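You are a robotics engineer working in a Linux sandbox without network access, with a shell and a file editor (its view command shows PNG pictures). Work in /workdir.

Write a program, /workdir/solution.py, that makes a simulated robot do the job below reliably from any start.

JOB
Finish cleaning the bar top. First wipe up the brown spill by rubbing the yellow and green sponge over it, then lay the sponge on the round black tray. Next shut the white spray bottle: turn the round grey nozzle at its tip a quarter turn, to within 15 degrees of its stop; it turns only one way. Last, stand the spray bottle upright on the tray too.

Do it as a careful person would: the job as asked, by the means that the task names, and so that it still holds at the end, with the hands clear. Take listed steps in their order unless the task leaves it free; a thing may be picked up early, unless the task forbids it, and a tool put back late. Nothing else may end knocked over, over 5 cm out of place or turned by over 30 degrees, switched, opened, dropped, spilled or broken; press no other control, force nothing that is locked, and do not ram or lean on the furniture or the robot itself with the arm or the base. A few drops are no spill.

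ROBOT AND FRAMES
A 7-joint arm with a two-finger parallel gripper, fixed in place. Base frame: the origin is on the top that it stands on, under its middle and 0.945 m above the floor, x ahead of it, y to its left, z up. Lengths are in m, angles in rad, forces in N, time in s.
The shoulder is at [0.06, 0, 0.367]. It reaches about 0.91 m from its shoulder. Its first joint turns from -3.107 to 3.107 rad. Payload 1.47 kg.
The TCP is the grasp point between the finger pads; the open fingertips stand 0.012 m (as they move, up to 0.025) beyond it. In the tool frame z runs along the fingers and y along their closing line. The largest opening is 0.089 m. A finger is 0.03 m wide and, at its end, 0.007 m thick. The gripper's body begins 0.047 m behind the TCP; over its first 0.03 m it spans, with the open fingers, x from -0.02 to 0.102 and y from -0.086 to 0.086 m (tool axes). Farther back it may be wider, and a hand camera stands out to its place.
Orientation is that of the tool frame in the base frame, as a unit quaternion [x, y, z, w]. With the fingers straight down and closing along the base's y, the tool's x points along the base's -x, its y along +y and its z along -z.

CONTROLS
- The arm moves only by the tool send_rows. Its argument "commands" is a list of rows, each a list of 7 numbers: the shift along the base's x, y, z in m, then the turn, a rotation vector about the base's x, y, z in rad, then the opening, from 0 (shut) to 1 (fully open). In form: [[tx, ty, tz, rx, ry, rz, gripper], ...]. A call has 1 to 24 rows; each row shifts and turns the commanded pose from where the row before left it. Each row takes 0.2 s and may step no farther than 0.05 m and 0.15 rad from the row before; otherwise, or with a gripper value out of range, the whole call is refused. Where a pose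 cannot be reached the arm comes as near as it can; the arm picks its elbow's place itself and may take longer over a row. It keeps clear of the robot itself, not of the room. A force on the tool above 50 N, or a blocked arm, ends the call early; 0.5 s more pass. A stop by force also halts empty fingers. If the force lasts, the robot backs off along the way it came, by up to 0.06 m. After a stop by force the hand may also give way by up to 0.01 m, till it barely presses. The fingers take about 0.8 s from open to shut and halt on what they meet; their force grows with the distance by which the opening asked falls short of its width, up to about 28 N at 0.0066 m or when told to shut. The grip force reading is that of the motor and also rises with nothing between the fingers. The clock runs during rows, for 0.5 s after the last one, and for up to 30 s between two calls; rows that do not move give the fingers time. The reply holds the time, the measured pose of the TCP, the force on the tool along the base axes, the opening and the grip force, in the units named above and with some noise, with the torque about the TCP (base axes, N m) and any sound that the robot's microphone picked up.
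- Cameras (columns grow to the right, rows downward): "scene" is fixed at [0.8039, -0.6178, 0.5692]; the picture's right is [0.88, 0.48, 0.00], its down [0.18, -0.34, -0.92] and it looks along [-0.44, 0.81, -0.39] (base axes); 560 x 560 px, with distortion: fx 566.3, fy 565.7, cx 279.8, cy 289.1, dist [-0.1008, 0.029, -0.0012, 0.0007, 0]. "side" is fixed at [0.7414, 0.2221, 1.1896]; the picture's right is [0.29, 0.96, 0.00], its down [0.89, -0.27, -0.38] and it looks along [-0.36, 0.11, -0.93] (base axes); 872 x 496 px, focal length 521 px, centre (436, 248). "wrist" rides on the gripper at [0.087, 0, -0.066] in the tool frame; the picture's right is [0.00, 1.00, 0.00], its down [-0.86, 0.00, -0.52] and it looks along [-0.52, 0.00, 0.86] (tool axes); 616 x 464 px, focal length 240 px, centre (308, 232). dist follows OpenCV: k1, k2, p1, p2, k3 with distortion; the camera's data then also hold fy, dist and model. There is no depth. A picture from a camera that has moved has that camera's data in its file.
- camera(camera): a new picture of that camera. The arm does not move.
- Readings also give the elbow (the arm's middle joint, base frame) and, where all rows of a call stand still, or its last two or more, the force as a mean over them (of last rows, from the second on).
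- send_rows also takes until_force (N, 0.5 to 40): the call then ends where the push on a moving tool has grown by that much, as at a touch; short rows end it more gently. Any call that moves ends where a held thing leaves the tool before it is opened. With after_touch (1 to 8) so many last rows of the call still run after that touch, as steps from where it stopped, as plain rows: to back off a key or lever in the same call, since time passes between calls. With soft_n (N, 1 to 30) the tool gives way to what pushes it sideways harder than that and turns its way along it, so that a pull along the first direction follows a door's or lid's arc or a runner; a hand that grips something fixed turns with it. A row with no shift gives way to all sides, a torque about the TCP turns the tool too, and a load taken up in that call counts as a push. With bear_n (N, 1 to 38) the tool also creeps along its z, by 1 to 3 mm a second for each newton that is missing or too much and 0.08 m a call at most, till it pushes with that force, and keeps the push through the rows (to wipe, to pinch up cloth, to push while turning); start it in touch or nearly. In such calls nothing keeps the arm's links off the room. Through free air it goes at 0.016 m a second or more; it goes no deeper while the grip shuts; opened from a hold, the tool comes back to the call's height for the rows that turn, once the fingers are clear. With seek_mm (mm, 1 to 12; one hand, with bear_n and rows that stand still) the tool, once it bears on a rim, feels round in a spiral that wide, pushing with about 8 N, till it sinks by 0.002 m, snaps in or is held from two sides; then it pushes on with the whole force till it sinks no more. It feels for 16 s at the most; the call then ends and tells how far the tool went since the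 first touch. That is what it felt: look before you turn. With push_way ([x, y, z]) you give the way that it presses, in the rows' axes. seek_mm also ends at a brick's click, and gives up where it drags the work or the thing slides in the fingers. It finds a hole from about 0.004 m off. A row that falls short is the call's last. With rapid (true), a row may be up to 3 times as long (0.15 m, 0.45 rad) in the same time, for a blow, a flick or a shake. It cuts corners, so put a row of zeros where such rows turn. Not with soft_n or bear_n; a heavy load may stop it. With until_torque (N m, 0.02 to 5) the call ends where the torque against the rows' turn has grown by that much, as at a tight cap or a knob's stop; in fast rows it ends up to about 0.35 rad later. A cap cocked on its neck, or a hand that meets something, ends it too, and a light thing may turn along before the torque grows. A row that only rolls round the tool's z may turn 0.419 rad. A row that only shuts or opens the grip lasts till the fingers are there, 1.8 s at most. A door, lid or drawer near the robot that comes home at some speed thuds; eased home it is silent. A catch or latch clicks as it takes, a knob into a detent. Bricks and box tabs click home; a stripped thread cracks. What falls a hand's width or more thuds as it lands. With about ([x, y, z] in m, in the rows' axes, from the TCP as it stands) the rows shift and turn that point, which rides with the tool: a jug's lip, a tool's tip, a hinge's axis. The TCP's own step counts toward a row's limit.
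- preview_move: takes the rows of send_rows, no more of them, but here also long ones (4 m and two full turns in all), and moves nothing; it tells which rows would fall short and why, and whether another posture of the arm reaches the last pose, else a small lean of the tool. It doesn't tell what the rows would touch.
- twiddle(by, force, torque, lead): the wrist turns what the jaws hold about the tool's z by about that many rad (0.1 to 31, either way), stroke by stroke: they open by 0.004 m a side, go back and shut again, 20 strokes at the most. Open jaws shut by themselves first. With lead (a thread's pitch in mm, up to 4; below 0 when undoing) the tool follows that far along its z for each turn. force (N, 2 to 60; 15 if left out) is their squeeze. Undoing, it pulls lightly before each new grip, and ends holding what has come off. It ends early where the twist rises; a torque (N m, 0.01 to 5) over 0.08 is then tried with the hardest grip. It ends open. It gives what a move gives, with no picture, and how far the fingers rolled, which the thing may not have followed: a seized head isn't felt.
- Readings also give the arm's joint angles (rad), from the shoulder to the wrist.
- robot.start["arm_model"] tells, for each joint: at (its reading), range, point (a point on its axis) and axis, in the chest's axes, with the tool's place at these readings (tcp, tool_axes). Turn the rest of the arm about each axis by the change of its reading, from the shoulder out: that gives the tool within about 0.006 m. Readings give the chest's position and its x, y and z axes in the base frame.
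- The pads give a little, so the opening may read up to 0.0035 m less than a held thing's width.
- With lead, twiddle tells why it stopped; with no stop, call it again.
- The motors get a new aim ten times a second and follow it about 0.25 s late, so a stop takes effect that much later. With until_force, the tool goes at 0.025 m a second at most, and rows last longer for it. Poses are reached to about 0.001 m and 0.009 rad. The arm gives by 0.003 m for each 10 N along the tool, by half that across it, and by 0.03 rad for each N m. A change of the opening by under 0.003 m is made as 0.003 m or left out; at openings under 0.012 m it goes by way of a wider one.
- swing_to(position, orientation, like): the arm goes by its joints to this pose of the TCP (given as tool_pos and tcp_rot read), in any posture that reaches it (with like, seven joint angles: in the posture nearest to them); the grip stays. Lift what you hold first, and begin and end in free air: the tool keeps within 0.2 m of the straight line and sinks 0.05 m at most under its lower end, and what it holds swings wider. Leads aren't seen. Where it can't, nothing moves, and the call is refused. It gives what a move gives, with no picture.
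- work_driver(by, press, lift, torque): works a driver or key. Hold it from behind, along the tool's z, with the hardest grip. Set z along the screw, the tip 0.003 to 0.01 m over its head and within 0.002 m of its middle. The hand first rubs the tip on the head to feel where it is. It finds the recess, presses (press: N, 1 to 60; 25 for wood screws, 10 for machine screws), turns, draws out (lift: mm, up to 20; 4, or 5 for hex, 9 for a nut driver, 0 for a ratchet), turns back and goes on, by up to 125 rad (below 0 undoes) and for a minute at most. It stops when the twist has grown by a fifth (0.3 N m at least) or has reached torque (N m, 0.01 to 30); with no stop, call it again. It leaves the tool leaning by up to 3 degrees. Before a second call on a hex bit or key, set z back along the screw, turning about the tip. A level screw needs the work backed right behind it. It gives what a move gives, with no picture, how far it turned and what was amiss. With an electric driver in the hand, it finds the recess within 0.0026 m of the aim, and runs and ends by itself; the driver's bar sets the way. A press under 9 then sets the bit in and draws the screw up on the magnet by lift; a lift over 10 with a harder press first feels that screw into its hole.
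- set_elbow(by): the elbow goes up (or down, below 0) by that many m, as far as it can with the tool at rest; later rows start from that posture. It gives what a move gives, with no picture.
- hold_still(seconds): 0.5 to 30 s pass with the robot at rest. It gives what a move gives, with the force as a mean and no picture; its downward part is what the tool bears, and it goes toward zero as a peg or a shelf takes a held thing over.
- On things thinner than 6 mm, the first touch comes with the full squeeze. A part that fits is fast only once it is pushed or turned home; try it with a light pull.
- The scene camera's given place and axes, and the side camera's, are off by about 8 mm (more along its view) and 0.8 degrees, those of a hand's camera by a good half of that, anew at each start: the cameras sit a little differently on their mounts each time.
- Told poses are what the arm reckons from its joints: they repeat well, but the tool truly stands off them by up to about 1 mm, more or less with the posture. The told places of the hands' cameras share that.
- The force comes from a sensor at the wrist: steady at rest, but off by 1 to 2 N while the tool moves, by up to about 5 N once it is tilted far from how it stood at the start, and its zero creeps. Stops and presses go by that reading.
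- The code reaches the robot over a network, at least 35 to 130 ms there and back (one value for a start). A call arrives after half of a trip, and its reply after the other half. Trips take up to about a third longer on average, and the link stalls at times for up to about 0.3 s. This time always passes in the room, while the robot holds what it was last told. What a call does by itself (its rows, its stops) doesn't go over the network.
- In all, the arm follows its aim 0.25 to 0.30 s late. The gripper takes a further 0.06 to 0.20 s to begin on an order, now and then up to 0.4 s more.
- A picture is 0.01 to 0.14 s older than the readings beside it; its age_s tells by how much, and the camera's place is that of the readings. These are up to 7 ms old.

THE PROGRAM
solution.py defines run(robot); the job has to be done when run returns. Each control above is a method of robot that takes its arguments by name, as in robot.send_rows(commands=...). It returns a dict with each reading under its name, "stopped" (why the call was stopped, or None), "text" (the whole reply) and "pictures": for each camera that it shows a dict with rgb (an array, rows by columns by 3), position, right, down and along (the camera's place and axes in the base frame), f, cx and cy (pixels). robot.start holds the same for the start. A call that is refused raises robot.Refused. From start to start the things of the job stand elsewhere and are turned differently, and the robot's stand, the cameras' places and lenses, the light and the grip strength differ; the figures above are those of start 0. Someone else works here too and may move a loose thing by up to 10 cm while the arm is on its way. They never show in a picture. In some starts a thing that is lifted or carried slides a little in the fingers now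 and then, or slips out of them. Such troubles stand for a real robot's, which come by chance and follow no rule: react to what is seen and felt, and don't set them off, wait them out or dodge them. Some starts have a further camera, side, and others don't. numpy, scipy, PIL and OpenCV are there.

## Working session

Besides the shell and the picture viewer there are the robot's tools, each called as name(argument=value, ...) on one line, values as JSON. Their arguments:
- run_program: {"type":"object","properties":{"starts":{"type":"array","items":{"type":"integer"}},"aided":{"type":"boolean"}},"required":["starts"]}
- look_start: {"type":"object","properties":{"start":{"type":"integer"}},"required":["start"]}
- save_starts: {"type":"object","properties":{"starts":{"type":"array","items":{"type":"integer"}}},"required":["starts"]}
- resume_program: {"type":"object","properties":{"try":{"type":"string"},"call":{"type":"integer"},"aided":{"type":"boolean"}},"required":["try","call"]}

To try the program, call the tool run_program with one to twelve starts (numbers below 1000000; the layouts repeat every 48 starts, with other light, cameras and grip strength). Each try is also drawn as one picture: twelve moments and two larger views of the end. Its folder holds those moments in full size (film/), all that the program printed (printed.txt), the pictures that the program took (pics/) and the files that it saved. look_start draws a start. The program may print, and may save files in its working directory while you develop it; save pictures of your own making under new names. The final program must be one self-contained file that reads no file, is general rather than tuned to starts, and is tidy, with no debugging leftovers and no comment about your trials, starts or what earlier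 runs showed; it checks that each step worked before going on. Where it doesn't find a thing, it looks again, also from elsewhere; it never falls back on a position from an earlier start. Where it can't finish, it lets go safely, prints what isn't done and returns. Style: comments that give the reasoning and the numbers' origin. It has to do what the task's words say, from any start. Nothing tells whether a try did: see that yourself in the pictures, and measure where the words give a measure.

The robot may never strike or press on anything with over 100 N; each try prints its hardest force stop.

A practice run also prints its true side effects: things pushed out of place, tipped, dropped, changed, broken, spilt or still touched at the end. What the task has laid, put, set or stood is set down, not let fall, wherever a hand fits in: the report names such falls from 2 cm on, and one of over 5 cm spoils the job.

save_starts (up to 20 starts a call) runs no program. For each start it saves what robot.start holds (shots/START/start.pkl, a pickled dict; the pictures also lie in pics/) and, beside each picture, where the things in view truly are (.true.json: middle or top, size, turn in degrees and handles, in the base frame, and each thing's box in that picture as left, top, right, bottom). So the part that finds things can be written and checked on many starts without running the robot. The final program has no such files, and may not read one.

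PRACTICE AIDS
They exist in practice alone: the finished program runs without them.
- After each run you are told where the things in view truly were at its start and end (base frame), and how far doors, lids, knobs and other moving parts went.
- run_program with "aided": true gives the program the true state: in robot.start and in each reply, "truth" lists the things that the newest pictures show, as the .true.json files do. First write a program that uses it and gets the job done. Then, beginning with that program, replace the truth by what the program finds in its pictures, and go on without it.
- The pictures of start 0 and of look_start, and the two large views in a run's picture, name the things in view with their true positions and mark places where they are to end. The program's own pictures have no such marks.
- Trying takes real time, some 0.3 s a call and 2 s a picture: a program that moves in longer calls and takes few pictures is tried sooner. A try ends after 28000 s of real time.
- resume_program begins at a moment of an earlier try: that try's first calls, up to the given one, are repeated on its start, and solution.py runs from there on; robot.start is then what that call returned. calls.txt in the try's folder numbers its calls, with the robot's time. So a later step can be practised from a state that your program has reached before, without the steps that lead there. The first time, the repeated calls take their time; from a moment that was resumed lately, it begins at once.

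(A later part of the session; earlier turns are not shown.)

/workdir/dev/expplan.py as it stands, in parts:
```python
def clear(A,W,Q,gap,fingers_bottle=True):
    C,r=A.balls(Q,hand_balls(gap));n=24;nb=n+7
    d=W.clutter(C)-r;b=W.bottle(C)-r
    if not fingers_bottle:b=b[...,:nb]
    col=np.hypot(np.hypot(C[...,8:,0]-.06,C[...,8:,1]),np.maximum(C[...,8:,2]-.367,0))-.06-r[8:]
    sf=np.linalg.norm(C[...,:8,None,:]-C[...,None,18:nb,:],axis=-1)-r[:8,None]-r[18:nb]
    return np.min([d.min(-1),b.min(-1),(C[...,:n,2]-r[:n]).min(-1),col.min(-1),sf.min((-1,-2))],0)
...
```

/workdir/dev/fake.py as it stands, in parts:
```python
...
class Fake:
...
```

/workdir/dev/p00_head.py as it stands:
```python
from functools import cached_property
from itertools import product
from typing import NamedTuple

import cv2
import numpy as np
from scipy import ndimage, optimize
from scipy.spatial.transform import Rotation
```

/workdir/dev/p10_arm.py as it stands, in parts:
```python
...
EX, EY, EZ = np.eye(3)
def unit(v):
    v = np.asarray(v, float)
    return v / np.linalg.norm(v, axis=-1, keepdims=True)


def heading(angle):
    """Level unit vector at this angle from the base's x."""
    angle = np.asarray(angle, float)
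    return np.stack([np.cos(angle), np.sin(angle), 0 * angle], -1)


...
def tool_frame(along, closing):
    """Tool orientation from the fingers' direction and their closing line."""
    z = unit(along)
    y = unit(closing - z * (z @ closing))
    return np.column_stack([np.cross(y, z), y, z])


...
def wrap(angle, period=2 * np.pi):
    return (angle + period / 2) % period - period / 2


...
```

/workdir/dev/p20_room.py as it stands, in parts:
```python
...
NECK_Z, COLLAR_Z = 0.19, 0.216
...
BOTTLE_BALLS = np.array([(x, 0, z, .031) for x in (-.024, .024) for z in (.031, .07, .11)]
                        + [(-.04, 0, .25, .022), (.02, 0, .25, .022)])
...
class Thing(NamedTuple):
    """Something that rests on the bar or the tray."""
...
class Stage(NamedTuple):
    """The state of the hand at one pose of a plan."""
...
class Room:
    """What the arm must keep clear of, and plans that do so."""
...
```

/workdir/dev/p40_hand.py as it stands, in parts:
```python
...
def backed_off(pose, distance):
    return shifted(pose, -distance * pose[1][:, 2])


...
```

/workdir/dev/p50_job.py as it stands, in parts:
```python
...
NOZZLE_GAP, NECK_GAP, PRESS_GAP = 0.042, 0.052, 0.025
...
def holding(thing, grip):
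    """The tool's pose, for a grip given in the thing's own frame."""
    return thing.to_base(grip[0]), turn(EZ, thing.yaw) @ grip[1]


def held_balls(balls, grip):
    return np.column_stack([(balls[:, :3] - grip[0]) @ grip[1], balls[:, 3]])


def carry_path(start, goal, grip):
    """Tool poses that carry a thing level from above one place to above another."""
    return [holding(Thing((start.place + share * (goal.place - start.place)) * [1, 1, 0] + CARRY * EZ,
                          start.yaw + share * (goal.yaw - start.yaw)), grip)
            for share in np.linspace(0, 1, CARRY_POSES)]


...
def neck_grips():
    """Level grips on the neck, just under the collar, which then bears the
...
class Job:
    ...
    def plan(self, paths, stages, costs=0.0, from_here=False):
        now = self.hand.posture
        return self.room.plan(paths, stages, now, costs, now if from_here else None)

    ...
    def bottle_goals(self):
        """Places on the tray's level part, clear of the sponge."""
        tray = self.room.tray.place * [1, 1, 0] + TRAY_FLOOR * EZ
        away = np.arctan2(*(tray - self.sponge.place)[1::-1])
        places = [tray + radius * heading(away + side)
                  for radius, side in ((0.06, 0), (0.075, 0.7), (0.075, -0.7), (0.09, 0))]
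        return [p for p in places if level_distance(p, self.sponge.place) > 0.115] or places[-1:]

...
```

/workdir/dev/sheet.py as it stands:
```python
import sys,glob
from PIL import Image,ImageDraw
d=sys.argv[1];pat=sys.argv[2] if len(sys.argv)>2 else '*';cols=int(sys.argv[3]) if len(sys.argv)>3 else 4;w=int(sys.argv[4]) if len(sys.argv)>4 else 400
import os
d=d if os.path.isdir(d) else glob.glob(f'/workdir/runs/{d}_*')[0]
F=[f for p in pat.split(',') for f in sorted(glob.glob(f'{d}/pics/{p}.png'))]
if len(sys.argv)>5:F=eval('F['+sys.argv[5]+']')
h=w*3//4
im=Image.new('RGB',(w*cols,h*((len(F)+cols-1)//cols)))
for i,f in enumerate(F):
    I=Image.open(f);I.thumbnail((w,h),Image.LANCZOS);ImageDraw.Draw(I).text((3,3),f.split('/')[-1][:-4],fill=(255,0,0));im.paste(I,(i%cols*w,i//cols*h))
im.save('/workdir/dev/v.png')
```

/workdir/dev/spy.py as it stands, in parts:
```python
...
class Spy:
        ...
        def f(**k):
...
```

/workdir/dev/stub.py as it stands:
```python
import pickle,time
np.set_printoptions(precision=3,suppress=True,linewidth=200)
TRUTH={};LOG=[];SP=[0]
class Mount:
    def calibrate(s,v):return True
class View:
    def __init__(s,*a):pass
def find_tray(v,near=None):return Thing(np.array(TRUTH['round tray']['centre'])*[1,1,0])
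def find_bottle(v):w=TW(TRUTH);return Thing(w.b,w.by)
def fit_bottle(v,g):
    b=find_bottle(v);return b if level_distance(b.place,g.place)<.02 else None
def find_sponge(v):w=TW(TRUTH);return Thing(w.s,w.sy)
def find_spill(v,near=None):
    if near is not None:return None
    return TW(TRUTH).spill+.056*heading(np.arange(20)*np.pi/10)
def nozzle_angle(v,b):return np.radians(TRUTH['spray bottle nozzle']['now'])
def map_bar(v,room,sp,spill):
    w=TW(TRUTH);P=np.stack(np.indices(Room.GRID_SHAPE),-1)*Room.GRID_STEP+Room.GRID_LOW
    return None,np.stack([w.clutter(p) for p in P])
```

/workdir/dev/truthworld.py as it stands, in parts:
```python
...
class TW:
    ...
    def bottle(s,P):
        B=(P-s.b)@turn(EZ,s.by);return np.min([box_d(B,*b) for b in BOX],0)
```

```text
..................................................................................................................................................................................................................................................................................................................................................................................................................................................................................................................................................................................................................................................................................................................................................................................................................................................................................................................................................................................................................................................................................................................................................................................................................................................................................................................................................................................................................................................................................................................................................................................................................................................................................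.................................................................................................................................................................................................................................................................................................................................................................................................................................................................................................................................................................................................................................................................................................................................................................................................................................................................................................................

start 64: the program ran to its end; ended at 178 s after 119 calls; force stops 0; side effects: none; picture: runs/009_start64/film.png
truly, at the start (base frame, m): sponge middle [0.537, 0.563, 0.016]; round tray middle [0.636, 0.212, 0.012], turned -135.0 degrees; spray bottle nozzle middle [0.24, 0.361, 0.259], turned to 90.0 degrees (shut 0.0, open 90.0); spray bottle middle [0.263, 0.318, 0.135], turned -61.0 degrees; spray bottle trigger middle [0.246, 0.35, 0.225], turned to -0.0 degrees (shut 0.0, open 20.0)
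truly, at the end (base frame, m): sponge middle [0.708, 0.192, 0.02]; round tray middle [0.636, 0.212, 0.012], turned -135.0 degrees; spray bottle nozzle middle [0.616, 0.199, 0.263], turned to 0.0 degrees (shut 0.0, open 90.0); spray bottle middle [0.577, 0.168, 0.139], turned -141.0 degrees; spray bottle trigger middle [0.606, 0.191, 0.229], turned to -0.0 degrees (shut 0.0, open 20.0); ice cube middle [0.773, 0.001, 0.194], turned -141.0 degrees; ice cube middle [0.796, 0.02, 0.194], turned -137.0 degrees; ice cube middle [0.786, -0.01, 0.221], turned -128.0 degrees; ice cube middle [0.801, -0.013, 0.195], turned -141.0 degrees; plain tall glass middle [0.484, -0.039, 0.113], turned -135.0 degrees; sugar-rimmed glass middle [0.79, 0.004, 0.113], turned -135.0 degrees; coaster middle [0.403, 0.113, 0.003], turned -127.0 degrees; scored flap middle [0.786, 0.363, 0.095], turned to 0.0 degrees (shut 0.0, open 80.0); ring pull middle [0.795, 0.383, 0.097], turned to -0.0 degrees (shut 0.0, open 85.0); ice cube middle [0.44, -0.166, 0.07], turned -102.0 degrees; lemon-lime soda can middle [0.792, 0.375, 0.05], turned -115.0 degrees
truly, parts that move: spray bottle nozzle turns from 0 (shut) to 90 (open) degrees: 90 at the start, -0 to 90 on the way, 0 at the end; spray bottle trigger turns from 0 (shut) to 20 (open) degrees: -0 at the start, -0 to -0 on the way, -0 at the end; ring pull turns from 0 (shut) to 85 (open) degrees: -0 at the start, -0 to -0 on the way, -0 at the end; scored flap turns from 0 (shut) to 80 (open) degrees: 0 at the start, 0 to 0 on the way, 0 at the end; top bar drawer unit drawer slides from 0 (shut) to 475 (open) mm: 0 at the start, 0 to 0 on the way, 0 at the end
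................................................................................................................................................................................................................................................................................................................................................................................................................................................................................................................................................................................................................................................................................................................................................................................................................................................................................................................................................................................................................................................................................................................................................................................................................................................................................................................................................................................................................................................................................................................................................................................................................................................................................................................................................................................................................................................................................................................................................................................................................................................................................................................................................................................................................................................................................................................................................................................................................................................................................................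...................................................................................................

start 67: the program ran to its end; ended at 219 s after 148 calls; force stops 0; side effects: none; picture: runs/009_start67/film.png
truly, at the start (base frame, m): sponge middle [0.623, 0.629, 0.016]; round tray middle [0.636, 0.212, 0.012], turned -135.0 degrees; spray bottle nozzle middle [0.306, 0.315, 0.259], turned to 90.0 degrees (shut 0.0, open 90.0); spray bottle middle [0.33, 0.272, 0.135], turned -61.0 degrees; plain tall glass middle [0.484, -0.039, 0.113], turned -135.0 degrees; spray bottle trigger middle [0.312, 0.304, 0.225], turned to -0.0 degrees (shut 0.0, open 20.0); ice cube middle [0.786, -0.01, 0.221], turned -128.0 degrees; ice cube middle [0.773, 0.001, 0.194], turned -141.0 degrees; ice cube middle [0.44, -0.166, 0.07], turned -102.0 degrees; ice cube middle [0.796, 0.02, 0.194], turned -137.0 degrees; ice cube middle [0.399, -0.172, 0.07], turned -127.0 degrees
truly, at the end (base frame, m): sponge middle [0.709, 0.2, 0.02]; round tray middle [0.636, 0.212, 0.012], turned -135.0 degrees; spray bottle nozzle middle [0.571, 0.327, 0.263], turned to 0.0 degrees (shut 0.0, open 90.0); spray bottle middle [0.572, 0.278, 0.139], turned -89.0 degrees; spray bottle trigger middle [0.571, 0.314, 0.229], turned to -0.0 degrees (shut 0.0, open 20.0); coaster middle [0.403, 0.113, 0.003], turned -127.0 degrees; scored flap middle [0.786, 0.363, 0.095], turned to 0.0 degrees (shut 0.0, open 80.0); ring pull middle [0.795, 0.383, 0.097], turned to -0.0 degrees (shut 0.0, open 85.0); plain tall glass middle [0.484, -0.039, 0.113], turned -135.0 degrees; lemon-lime soda can middle [0.792, 0.375, 0.05], turned -115.0 degrees; ice cube middle [0.773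, 0.001, 0.194], turned -141.0 degrees; ice cube middle [0.796, 0.02, 0.194], turned -137.0 degrees; ice cube middle [0.786, -0.01, 0.221], turned -128.0 degrees; sugar-rimmed glass middle [0.79, 0.004, 0.113], turned -135.0 degrees; sugar dish middle [0.293, -0.011, 0.014], turned -135.0 degrees; twist-off cap middle [0.912, 0.368, 0.226], turned -105.0 degrees
truly, parts that move: spray bottle nozzle turns from 0 (shut) to 90 (open) degrees: 90 at the start, -0 to 90 on the way, 0 at the end; spray bottle trigger turns from 0 (shut) to 20 (open) degrees: -0 at the start, -0 to -0 on the way, -0 at the end; ring pull turns from 0 (shut) to 85 (open) degrees: -0 at the start, -0 to -0 on the way, -0 at the end; scored flap turns from 0 (shut) to 80 (open) degrees: 0 at the start, 0 to 0 on the way, 0 at the end; top bar drawer unit drawer slides from 0 (shut) to 475 (open) mm: 0 at the start, 0 to 0 on the way, 0 at the end; second bar drawer unit drawer slides from 0 (shut) to 475 (open) mm: 0 at the start, 0 to 0 on the way, 0 at the end
.............................................................................................................................................................................................................................................................................................................................................................................................................................................................................................................................................................................................................................................................................................................................................................................................................................................................................................................................................................................................................................................................................................................................................................................................................................................................................................................................................................................................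......................................................................................................................................................................................................................................................................................................................................................................................................................................................................................................................................................................................................................................................................................................................................................................................................................................................................................................................................................................................................................................................................................................................................................................................................

start 70: the program ran to its end; ended at 198 s after 137 calls; force stops 0; side effects: none; picture: runs/009_start70/film.png
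truly, at the start (base frame, m): sponge middle [0.531, 0.632, 0.016]; round tray middle [0.636, 0.212, 0.012], turned -135.0 degrees; spray bottle nozzle middle [0.294, 0.303, 0.259], turned to 90.0 degrees (shut 0.0, open 90.0); spray bottle middle [0.343, 0.302, 0.135], turned -1.0 degrees; spray bottle trigger middle [0.307, 0.302, 0.225], turned to -0.0 degrees (shut 0.0, open 20.0); plain tall glass middle [0.484, -0.039, 0.113], turned -135.0 degrees; ice cube middle [0.399, -0.172, 0.07], turned -127.0 degrees; ice cube middle [0.44, -0.166, 0.07], turned -102.0 degrees; ice cube middle [0.382, -0.204, 0.073], turned -136.0 degrees; sugar dish middle [0.293, -0.011, 0.014], turned -135.0 degrees; coaster middle [0.403, 0.113, 0.003], turned -127.0 degrees; ice cube middle [0.464, -0.194, 0.067], turned -141.0 degrees; ice cube middle [0.381, -0.184, 0.049], turned -132.0 degrees
truly, at the end (base frame, m): sponge middle [0.708, 0.191, 0.02]; round tray middle [0.636, 0.212, 0.012], turned -135.0 degrees; spray bottle nozzle middle [0.516, 0.181, 0.263], turned to 0.0 degrees (shut 0.0, open 90.0); spray bottle middle [0.565, 0.181, 0.139], turned -1.0 degrees; spray bottle trigger middle [0.529, 0.181, 0.229], turned to -0.0 degrees (shut 0.0, open 20.0); coaster middle [0.403, 0.113, 0.003], turned -127.0 degrees; lemon-lime soda can middle [0.792, 0.375, 0.05], turned -115.0 degrees; plain tall glass middle [0.484, -0.039, 0.113], turned -135.0 degrees; ice cube middle [0.786, -0.01, 0.221], turned -128.0 degrees; sugar-rimmed glass middle [0.79, 0.004, 0.113], turned -135.0 degrees; twist-off cap middle [0.912, 0.368, 0.226], turned -105.0 degrees; peach bellini bottle middle [0.912, 0.368, 0.113], turned -105.0 degrees; spirit measure middle [0.813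, 0.509, 0.044], turned -135.0 degrees; sugar dish middle [0.293, -0.011, 0.014], turned -135.0 degrees
truly, parts that move: spray bottle nozzle turns from 0 (shut) to 90 (open) degrees: 90 at the start, -0 to 90 on the way, 0 at the end; spray bottle trigger turns from 0 (shut) to 20 (open) degrees: -0 at the start, -0 to -0 on the way, -0 at the end; ring pull turns from 0 (shut) to 85 (open) degrees: -0 at the start, -0 to -0 on the way, -0 at the end; scored flap turns from 0 (shut) to 80 (open) degrees: 0 at the start, 0 to 0 on the way, 0 at the end; top bar drawer unit drawer slides from 0 (shut) to 475 (open) mm: 0 at the start, 0 to 0 on the way, 0 at the end
........................................................................................................................................................................................................................................................................................................................................................................................................................................................................................................................................................................................................................................................................................................................................................................................................................................................................................................................................................................................................................................................................................................................................................................................................................................................................................................................................................................................................................................................................................................................................................................................................................................................................................................................................................................................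...........................................................................................................................................................................................................................................................................................................................................................................................................................................................................................................................................................................................................................................................................................................................................................................................................

start 83: the program ran to its end; ended at 203 s after 134 calls; force stops 0; side effects: none; picture: runs/009_start83/film.png
truly, at the start (base frame, m): sponge middle [0.895, -0.023, 0.016]; round tray middle [0.6, -0.3, 0.012], turned 180.0 degrees; spray bottle nozzle middle [0.433, 0.036, 0.259], turned to 90.0 degrees (shut 0.0, open 90.0); spray bottle middle [0.43, -0.013, 0.135], turned -93.0 degrees; plain tall glass middle [0.315, -0.37, 0.113], turned 180.0 degrees; ice cube middle [0.548, -0.563, 0.221], turned -173.0 degrees; spray bottle trigger middle [0.432, 0.024, 0.225], turned to -0.0 degrees (shut 0.0, open 20.0); ice cube middle [0.547, -0.546, 0.194], turned 174.0 degrees; ice cube middle [0.576, -0.549, 0.194], turned 178.0 degrees; ice cube middle [0.194, -0.428, 0.07], turned -147.0 degrees; ice cube middle [0.557, -0.576, 0.195], turned 174.0 degrees; ice cube middle [0.16, -0.404, 0.07], turned -172.0 degrees; ice cube middle [0.19, -0.465, 0.067], turned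 174.0 degrees; ice cube middle [0.175, -0.413, 0.047], turned 149.0 degrees; coaster middle [0.365, -0.205, 0.003], turned -172.0 degrees; ice cube middle [0.126, -0.414, 0.073], turned 179.0 degrees
truly, at the end (base frame, m): sponge middle [0.582, -0.373, 0.02]; round tray middle [0.6, -0.3, 0.012], turned 180.0 degrees; spray bottle nozzle middle [0.605, -0.196, 0.263], turned to 0.3 degrees (shut 0.0, open 90.0); spray bottle middle [0.571, -0.231, 0.139], turned -134.0 degrees; spray bottle trigger middle [0.596, -0.205, 0.229], turned to -0.0 degrees (shut 0.0, open 20.0); coaster middle [0.365, -0.205, 0.003], turned -172.0 degrees; plain tall glass middle [0.315, -0.37, 0.113], turned 180.0 degrees; ice cube middle [0.547, -0.546, 0.194], turned 174.0 degrees; ice cube middle [0.576, -0.549, 0.194], turned 178.0 degrees; scored flap middle [0.812, -0.3, 0.095], turned to 0.0 degrees (shut 0.0, open 80.0); ice cube middle [0.548, -0.563, 0.221], turned -173.0 degrees; sugar dish middle [0.2, -0.215, 0.014], turned 180.0 degrees; ice cube middle [0.557, -0.576, 0.195], turned 174.0 degrees; ring pull middle [0.833, -0.292, 0.097], turned to -0.0 degrees (shut 0.0, open 85.0); sugar-rimmed glass middle [0.561, -0.556, 0.113], turned 180.0 degrees; lemon-lime soda can middle [0.825, -0.295, 0.05], turned -160.0 degrees
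truly, parts that move: spray bottle nozzle turns from 0 (shut) to 90 (open) degrees: 90 at the start, 0.3 to 90 on the way, 0.3 at the end; spray bottle trigger turns from 0 (shut) to 20 (open) degrees: -0 at the start, -0 to -0 on the way, -0 at the end; scored flap turns from 0 (shut) to 80 (open) degrees: 0 at the start, 0 to 0 on the way, 0 at the end; ring pull turns from 0 (shut) to 85 (open) degrees: -0 at the start, -0 to -0 on the way, -0 at the end; top bar drawer unit drawer slides from 0 (shut) to 475 (open) mm: 0 at the start, 0 to 0 on the way, 0 at the end; second bar drawer unit drawer slides from 0 (shut) to 475 (open) mm: 0 at the start, 0 to 0 on the way, 0 at the end
.......................................................................................................................................................................................................................................................................................................................................................................................................................................................................................................................................................................................................................................................................................................................................................................................................................................................................................................................................................................................................................................................................................................................................................................................................................................................................................................................................................................................................................................................................................................................................................................................................................................................................................................................................................................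............................................................................................................................................................................................................................................................................................................................................................................................................................................................................................................................................................................................................................................................................................................................................................................................................................

start 86: the program ran to its end; ended at 204 s after 132 calls; force stops 0; side effects: none; picture: runs/009_start86/film.png
truly, at the start (base frame, m): sponge middle [0.617, 0.564, 0.016]; round tray middle [0.636, 0.212, 0.012], turned -135.0 degrees; spray bottle nozzle middle [0.27, 0.288, 0.259], turned to 90.0 degrees (shut 0.0, open 90.0); spray bottle middle [0.319, 0.293, 0.135], turned 6.0 degrees; spray bottle trigger middle [0.283, 0.289, 0.225], turned to -0.0 degrees (shut 0.0, open 20.0)
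truly, at the end (base frame, m): sponge middle [0.708, 0.194, 0.02]; round tray middle [0.636, 0.212, 0.012], turned -135.0 degrees; spray bottle nozzle middle [0.528, 0.22, 0.263], turned to 0.5 degrees (shut 0.0, open 90.0); spray bottle middle [0.576, 0.228, 0.139], turned 8.0 degrees; spray bottle trigger middle [0.54, 0.222, 0.229], turned to -0.0 degrees (shut 0.0, open 20.0); scored flap middle [0.786, 0.363, 0.095], turned to 0.0 degrees (shut 0.0, open 80.0); ring pull middle [0.796, 0.382, 0.097], turned to -0.0 degrees (shut 0.0, open 85.0); lemon-lime soda can middle [0.792, 0.375, 0.05], turned -115.0 degrees; coaster middle [0.403, 0.113, 0.003], turned -127.0 degrees; twist-off cap middle [0.912, 0.368, 0.226], turned -105.0 degrees; plain tall glass middle [0.484, -0.039, 0.113], turned -135.0 degrees; ice cube middle [0.796, 0.019, 0.194], turned -137.0 degrees; ice cube middle [0.773, 0.001, 0.194], turned -141.0 degrees; spirit measure middle [0.813, 0.509, 0.044], turned -135.0 degrees; peach bellini bottle middle [0.912, 0.368, 0.113], turned -105.0 degrees; ice cube middle [0.786, -0.01, 0.221], turned -128.0 degrees
truly, parts that move: spray bottle nozzle turns from 0 (shut) to 90 (open) degrees: 90 at the start, 0.2 to 90 on the way, 0.5 at the end; spray bottle trigger turns from 0 (shut) to 20 (open) degrees: -0 at the start, -0 to -0 on the way, -0 at the end; ring pull turns from 0 (shut) to 85 (open) degrees: -0 at the start, -0 to -0 on the way, -0 at the end; scored flap turns from 0 (shut) to 80 (open) degrees: 0 at the start, 0 to 0 on the way, 0 at the end
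................................................................................................................................................................................................................................................................................................................................................................................................................................................................................................................................................................................................................................................................................................................................................................................................................................................................................................................................................................................................................................................................................................................................................................................................................................................................................................................................................................................................................................................................................................................................................................................................................................................................................................................................................................................................................................................................................................................................................................................................................................................................................................................................................................................................................................................................................................................................................................................................................................................................................................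...................................................................................................
```

```bash
cd /workdir; for d in runs/009_*; do echo "== $d"; grep "TRUTH LOOSE\|^wipe\|^lay\|^shut\|^stand" $d/printed.txt | cut -c1-130; grep -o "\['[^]]*\]$" $d/printed.txt | sort | uniq -c | cut -c1-200; done; du -sh runs; df -h . | tail -1
```

```text
== runs/009_start52
== runs/009_start53
      TRUTH LOOSE spray bottle [0.598, 0.219, 0.14] -> [0.591, 0.219, 0.139] 1
== runs/009_start54
      TRUTH LOOSE sponge [0.703, 0.549, 0.016] -> [0.681, 0.541, 0.017] 
      TRUTH LOOSE sponge [0.681, 0.54, 0.016] -> [0.625, 0.52, 0.016] 
== runs/009_start55
      TRUTH LOOSE sponge [0.192, -0.11, 0.016] -> [0.24, -0.181, 0.016] 
== runs/009_start56
      TRUTH LOOSE sponge [0.603, 0.665, 0.016] -> [0.596, 0.653, 0.019] 
      TRUTH LOOSE sponge [0.595, 0.65, 0.016] -> [0.57, 0.622, 0.016] 
      TRUTH LOOSE sponge [0.569, 0.62, 0.016] -> [0.532, 0.575, 0.016] 
== runs/009_start57
      TRUTH LOOSE sponge [0.182, -0.067, 0.016] -> [0.232, -0.163, 0.016] 
== runs/009_start61
      TRUTH LOOSE sponge [0.535, 0.657, 0.016] -> [0.486, 0.561, 0.016] 
== runs/009_start64
      TRUTH LOOSE spray bottle [0.569, 0.179, 0.14] -> [0.577, 0.168, 0.139] 0
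== runs/009_start67
      TRUTH LOOSE sponge [0.623, 0.629, 0.016] -> [0.595, 0.603, 0.016] 
      TRUTH LOOSE sponge [0.595, 0.602, 0.016] -> [0.533, 0.545, 0.016] 
      TRUTH LOOSE spray bottle [0.583, 0.271, 0.14] -> [0.572, 0.278, 0.139] 0
== runs/009_start70
      TRUTH LOOSE sponge [0.531, 0.632, 0.016] -> [0.515, 0.602, 0.016] 
== runs/009_start83
      TRUTH LOOSE sponge [0.895, -0.024, 0.016] -> [0.812, -0.013, 0.016] 
== runs/009_start86
      TRUTH LOOSE sponge [0.617, 0.564, 0.016] -> [0.525, 0.509, 0.016] 
558M	runs
/dev/vda        252G  2.3G   79G   3% /
```

```bash
cd /workdir; for s in 53 64 67; do grep "stand_bottle\|TRUTH.*spray" runs/009_start$s/printed.txt | grep -v swing_to | cut -c1-200 | tail -16; echo; done; python3 dev/sheet.py runs/009_start64 '*wrist*' 3 420 '-3:'; ls runs/009_start64/film
```

```text
125 bottle_in_place<stand_bottle PIC 25
126 stand_bottle send_rows t 179.9 [0.8023, -0.0401, 0.1902] F [-0.9, -0.5, -0.2] gap 0.052 0.1   
129 stand_bottle send_rows t 183.5 [0.8021, -0.0407, 0.191] F [0.4, -1.9, 2.2] gap 0.0312 28.0   
      TRUTH moved spray bottle [0.81, -0.036, 0.136] -> [0.81, -0.033, 0.174] 1
130 stand_bottle send_rows t 185.2 [0.8023, -0.0383, 0.2309] F [-0.5, 0.0, -8.3] gap 0.0308 27.9   
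      TRUTH moved spray bottle [0.81, -0.033, 0.174] -> [0.592, 0.221, 0.174] 0
133 stand_bottle send_rows t 192.8 [0.5897, 0.2145, 0.2324] F [0.0, -0.5, -8.2] gap 0.0304 27.5   
135 see_tray<stand_bottle PIC 26
      TRUTH moved spray bottle [0.592, 0.222, 0.174] -> [0.594, 0.221, 0.151] 0
136 stand_bottle send_rows t 196.1 [0.5908, 0.2136, 0.2087] F [-0.5, -0.1, -7.9] gap 0.0304 27.9   
      TRUTH moved spray bottle [0.594, 0.221, 0.151] -> [0.593, 0.221, 0.139] 0
137 stand_bottle send_rows t 198.6 [0.59, 0.2147, 0.1971] F [-0.4, 0.3, -4.4] gap 0.0304 27.4  stopped in row 9: the force on the tool changed by as much as was aske 
138 stand_bottle send_rows t 199.9 [0.5899, 0.2149, 0.1973] F [-1.5, 0.6, 0.0] gap 0.0516 0.1   
      TRUTH LOOSE spray bottle [0.598, 0.219, 0.14] -> [0.591, 0.219, 0.139] 1
139 stand_bottle send_rows t 201.9 [0.5821, 0.1454, 0.1971] F [-0.5, 0.3, -0.1] gap 0.052 0.1   
141 bottle_in_place<stand_bottle PIC 27

103 bottle_in_place<stand_bottle PIC 20
104 stand_bottle send_rows t 155.2 [0.2761, 0.3167, 0.1916] F [-0.4, 0.7, 0.5] gap 0.0517 0.1   
107 stand_bottle send_rows t 158.9 [0.276, 0.3174, 0.1921] F [-1.1, 2.4, 3.1] gap 0.0329 28.3   
      TRUTH moved spray bottle [0.264, 0.316, 0.135] -> [0.267, 0.316, 0.174] 5
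108 stand_bottle send_rows t 160.5 [0.2772, 0.3166, 0.2336] F [-0.7, 0.4, -7.4] gap 0.0308 28.2   
      TRUTH moved spray bottle [0.267, 0.316, 0.174] -> [0.57, 0.182, 0.173] 7
111 stand_bottle send_rows t 168.2 [0.5735, 0.1708, 0.2338] F [-0.2, 0.5, -7.6] gap 0.0308 27.5   
113 see_tray<stand_bottle PIC 21
      TRUTH moved spray bottle [0.57, 0.182, 0.174] -> [0.569, 0.183, 0.15] 7
114 stand_bottle send_rows t 170.6 [0.5729, 0.1724, 0.2106] F [-0.2, -0.1, -7.1] gap 0.0308 27.7   
      TRUTH moved spray bottle [0.569, 0.183, 0.15] -> [0.569, 0.182, 0.141] 7
115 stand_bottle send_rows t 172.9 [0.5731, 0.1712, 0.2013] F [-0.1, -0.1, -3.3] gap 0.0308 27.7  stopped in row 8: the force on the tool changed by as much as was aske 
116 stand_bottle send_rows t 174.4 [0.5731, 0.1711, 0.2014] F [-0.2, -0.3, 0.6] gap 0.0524 0.1   
      TRUTH LOOSE spray bottle [0.569, 0.179, 0.14] -> [0.577, 0.168, 0.139] 0
117 stand_bottle send_rows t 176.4 [0.6065, 0.1124, 0.2156] F [-0.4, 0.5, 0.4] gap 0.0524 0.1   
119 bottle_in_place<stand_bottle PIC 22

132 bottle_in_place<stand_bottle PIC 25
133 stand_bottle send_rows t 198.0 [0.3218, 0.2683, 0.193] F [1.2, 0.6, -0.6] gap 0.0514 0.1   
136 stand_bottle send_rows t 201.7 [0.3211, 0.2694, 0.194] F [0.4, 3.7, 2.8] gap 0.0311 28.0   
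      TRUTH moved spray bottle [0.33, 0.273, 0.136] -> [0.33, 0.27, 0.174] 1
137 stand_bottle send_rows t 203.4 [0.3221, 0.2674, 0.233] F [0.8, 0.6, -9.2] gap 0.0311 27.9   
      TRUTH moved spray bottle [0.33, 0.27, 0.174] -> [0.584, 0.271, 0.174] 3
140 stand_bottle send_rows t 209.4 [0.5767, 0.2691, 0.2335] F [0.5, 0.3, -8.4] gap 0.0308 27.6   
142 see_tray<stand_bottle PIC 26
      TRUTH moved spray bottle [0.583, 0.27, 0.175] -> [0.583, 0.272, 0.15] 4
143 stand_bottle send_rows t 211.9 [0.5762, 0.2702, 0.2099] F [0.7, 0.2, -9.1] gap 0.0308 27.8   
      TRUTH moved spray bottle [0.583, 0.272, 0.15] -> [0.583, 0.271, 0.14] 3
144 stand_bottle send_rows t 214.3 [0.5759, 0.2691, 0.1996] F [0.4, 1.1, -4.5] gap 0.0308 27.8  stopped in row 9: the force on the tool changed by as much as was aske 
      TRUTH LOOSE spray bottle [0.583, 0.271, 0.14] -> [0.572, 0.278, 0.139] 0
145 stand_bottle send_rows t 215.8 [0.5768, 0.2699, 0.1994] F [0.5, 0.7, -0.8] gap 0.0525 0.1   
146 stand_bottle send_rows t 217.8 [0.5079, 0.2709, 0.2144] F [0.6, 0.3, -0.9] gap 0.0525 0.1   
148 bottle_in_place<stand_bottle PIC 27

00_0s.png
01_12s.png
02_32s.png
03_45s.png
04_59s.png
05_75s.png
06_90s.png
07_109s.png
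08_122s.png
09_137s.png
10_168s.png
11_178s.png
```

View /workdir/dev/v.png

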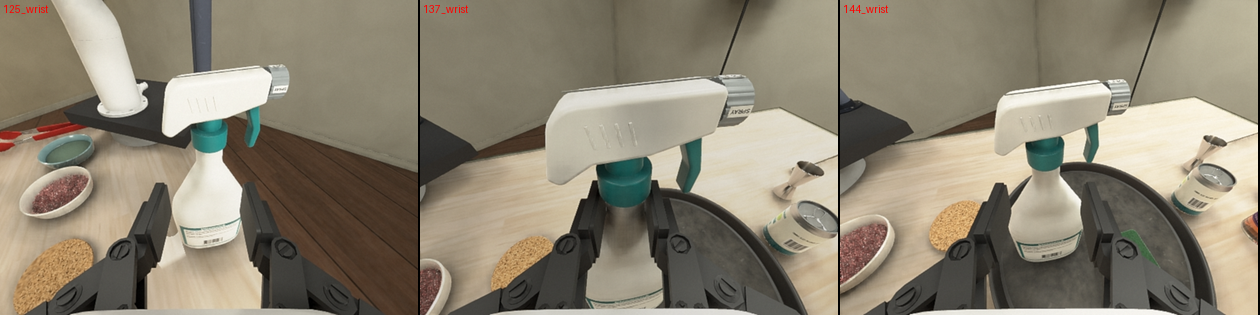

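```bash
cd /workdir/dev; export OMP_NUM_THREADS=1; cat > t7.py <<'E'
import sys,io,contextlib,traceback
exec(''.join(open(f).read() for f in 'p00_head.py p10_arm.py p20_room.py truthworld.py stub.py p40_hand.py p50_job.py spy.py fake.py'.split()))
Room.plan=_plan
TIGHT=0.0
for n in eval(sys.argv[1]):
    TRUTH.clear();F=Fake(n);J=Job(Spy(F));r=J.room
    r.tray,r.bottle,J.sponge,J.spill=find_tray(0),find_bottle(0),find_sponge(0),find_spill(0)
    r.clutter=map_bar(0,r,0,0)[1];bottle=r.bottle
    J.sponge=Thing(r.tray.place+.075*unit(r.tray.place-bottle.place));out=[]
    for dip,sides in ((0,np.arange(-120,121,20)),(0,np.arange(-130,131,10)),(6,np.arange(-130,131,10)),(12,np.arange(-130,131,10))):
        paths=[]
        for side,place,turned in product(np.radians(sides),J.bottle_goals()[:3],np.radians([0,40,-40,80,-80,120,-120])):
            if abs(side)<np.radians(45) and len(sides)<20:continue
            d=np.radians(dip);along=-np.cos(d)*heading(side)-np.sin(d)*EZ;grip=(NECK_Z*EZ-.011*along,tool_frame(along,heading(side+np.pi/2)))
            goal=Thing(place,bottle.yaw+turned);pose,last=holding(bottle,grip),holding(goal,grip)
            paths.append([backed_off(pose,.07),pose]+carry_path(bottle,goal,grip)+[last,backed_off(last,.07)])
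        load=held_balls(BOTTLE_BALLS[:6]*[0,0,1,1],neck_grips()[0][0])
        p=J.plan(paths,[Stage(NECK_GAP,touch='bottle')]*2+[Stage(NECK_GAP,load,carrying_bottle=True)]*10+[Stage(NECK_GAP,carrying_bottle=True)])
        out.append('%.3f(%4.0f)'%(p.clearance,np.degrees(wrap(np.arctan2(*(-paths[p.index][0][1][1::-1,2]))-bottle.yaw))) if p else '  -  ')
    print(n,' '.join(out),bottle.place[:2],flush=True)
E
(python3 t7.py 'range(0,24)' > /tmp/a.txt & python3 t7.py 'range(24,48)' > /tmp/b.txt; wait); cat /tmp/a.txt /tmp/b.txt | awk '{ if (substr($2,1,5)<0.037) print }'
```

```text
24 0.009(  60) 0.031( -20) 0.039( 120) 0.031(  70) [0.216 0.272]Traceback (most recent call last):
  File "/workdir/dev/t7.py", line 6, in <module>
    TRUTH.clear();F=Fake(n);J=Job(Spy(F));r=J.room
                    ~~~~^^^
  File "<string>", line 1176, in __init__
TypeError: 'numpy.ndarray' object is not callable
Traceback (most recent call last):
  File "/workdir/dev/t7.py", line 6, in <module>
    TRUTH.clear();F=Fake(n);J=Job(Spy(F));r=J.room
                    ~~~~^^^
  File "<string>", line 1176, in __init__
TypeError: 'numpy.ndarray' object is not callable
```

```bash
cd /workdir/dev; export OMP_NUM_THREADS=1; sed -i 's/load=held/ld=held/; s/NECK_GAP,load,/NECK_GAP,ld,/' t7.py
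(python3 t7.py 'range(0,24)' > /tmp/a.txt & python3 t7.py 'range(24,48)' > /tmp/b.txt; wait); cat /tmp/a.txt /tmp/b.txt | awk '{ if (substr($2,1,5)<0.037) print }'
```

```text
10 0.036(  60) 0.038(  40) 0.039( -50) 0.037( -50) [0.282 0.207]
13 0.008( 100) 0.029(-130) 0.024(  70) 0.026(  70) [0.294 0.251]
16   -   0.019(  40) 0.023(  40) 0.023(  40) [0.265 0.314]
17 0.009( 100) 0.025(  70) 0.028(  70) 0.028(  70) [0.223 0.335]
19 0.025(-120) 0.023( -40) 0.037( -40) 0.032( -40) [0.332 0.268]
20 0.011(  80) 0.038( 130) 0.039( 130) 0.042( 120) [0.308 0.204]
21 0.010( 120) 0.038(-130) 0.032(  90) 0.038(  90) [0.273 0.299]
23 0.036( 100) 0.037(  90) 0.040( 100) 0.041(  90) [ 0.627 -0.575]
24 0.009(  60) 0.031( -20) 0.039( 120) 0.031(  70) [0.216 0.272]
25 0.011(  80) 0.026(  90) 0.027(  90) 0.032(  90) [0.212 0.282]
26 0.020( -60) 0.035( 130) 0.039( 130) 0.042( 120) [0.31  0.281]
27 0.020( 100) 0.037( 130) 0.032(  60) 0.036( 100) [0.265 0.2  ]
31   -   0.024( -30) 0.033( -10) 0.034(  60) [0.251 0.358]
35   -   0.037(-130) 0.039( 130) 0.037( 130) [ 0.43  -0.018]
36 0.036( 120) 0.036( 120) 0.033(  10) 0.037(  50) [0.258 0.257]
40 0.023(-120) 0.025(-130) 0.033( -10) 0.031(  60) [0.31  0.298]
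42 0.027( -80) 0.027( -80) 0.039( -80) 0.042( -70) [0.239 0.341]
43 0.035( 120) 0.036( 130) 0.026( 100) 0.036( 100) [0.197 0.22 ]
45 0.018(  60) 0.018(  60) 0.031( -20) 0.042(-120) [0.317 0.313]
47 0.010( -80) 0.016( -10) 0.040( -60) 0.037( -50) [0.266 0.362]
```

```bash
cd /workdir; tail -16 runs/009_start64/calls.txt | cut -c1-260; ls runs/009_start64; python3 - <<'E'
import pickle,glob,numpy as np
for f in sorted(glob.glob('runs/00[89]_*/log.pkl')):
    L=pickle.load(open(f,'rb'))['log'];first={};mv=set()
    for e in L:
        for k in e['seen']:
            if e['seen'].count(k)>1 or k in('ice cube','paper straw','pour spout','sponge') or 'spray' in k:continue
            c=np.array(e['truth'][k]['centre']);first.setdefault(k,c)
            if np.linalg.norm(first[k]-c)>.004:mv.add(k)
    print(f,len(L),mv)
print(sorted(first))
E
```

```text
104 155.2 s send_rows
105 156.3 s hold_still
106 157.4 s hold_still
107 158.9 s send_rows
108 160.5 s send_rows
109 161.6 s hold_still
110 162.7 s hold_still
111 168.2 s send_rows
112 169.3 s hold_still
113 169.4 s camera
114 170.6 s send_rows
115 172.9 s send_rows
116 174.4 s send_rows
117 176.4 s send_rows
118 177.5 s hold_still
119 177.6 s camera
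calls.txt
film
film.png
log.pkl
pics
printed.txt
solution.py
runs/008_start0/log.pkl 24 set()
runs/008_start1/log.pkl 26 set()
runs/008_start2/log.pkl 26 set()
runs/008_start3/log.pkl 24 set()
runs/009_start52/log.pkl 24 set()
runs/009_start53/log.pkl 28 set()
runs/009_start54/log.pkl 28 set()
runs/009_start55/log.pkl 26 set()
runs/009_start56/log.pkl 30 set()
runs/009_start57/log.pkl 30 set()
runs/009_start61/log.pkl 26 set()
runs/009_start64/log.pkl 23 set()
runs/009_start67/log.pkl 28 set()
runs/009_start70/log.pkl 26 set()
runs/009_start83/log.pkl 26 set()
runs/009_start86/log.pkl 26 set()
['bar spoon', 'coaster', 'lemon-lime soda can', 'nectarine', 'peach bellini bottle', 'peach vodka bottle', 'plain tall glass', 'ring pull', 'round tray', 'scored flap', 'spirit measure', 'sugar dish', 'sugar-rimmed glass', 'twist-off cap']
```

```bash
cd /workdir; python3 dev/sheet.py runs/009_start56 '*wrist*' 4 400 '1:13'; ls runs/009_start56/pics | head -8
```

```text
000_scene.json
000_scene.png
000_side.json
000_side.png
000_wrist.json
000_wrist.png
004_wrist.json
004_wrist.png
```

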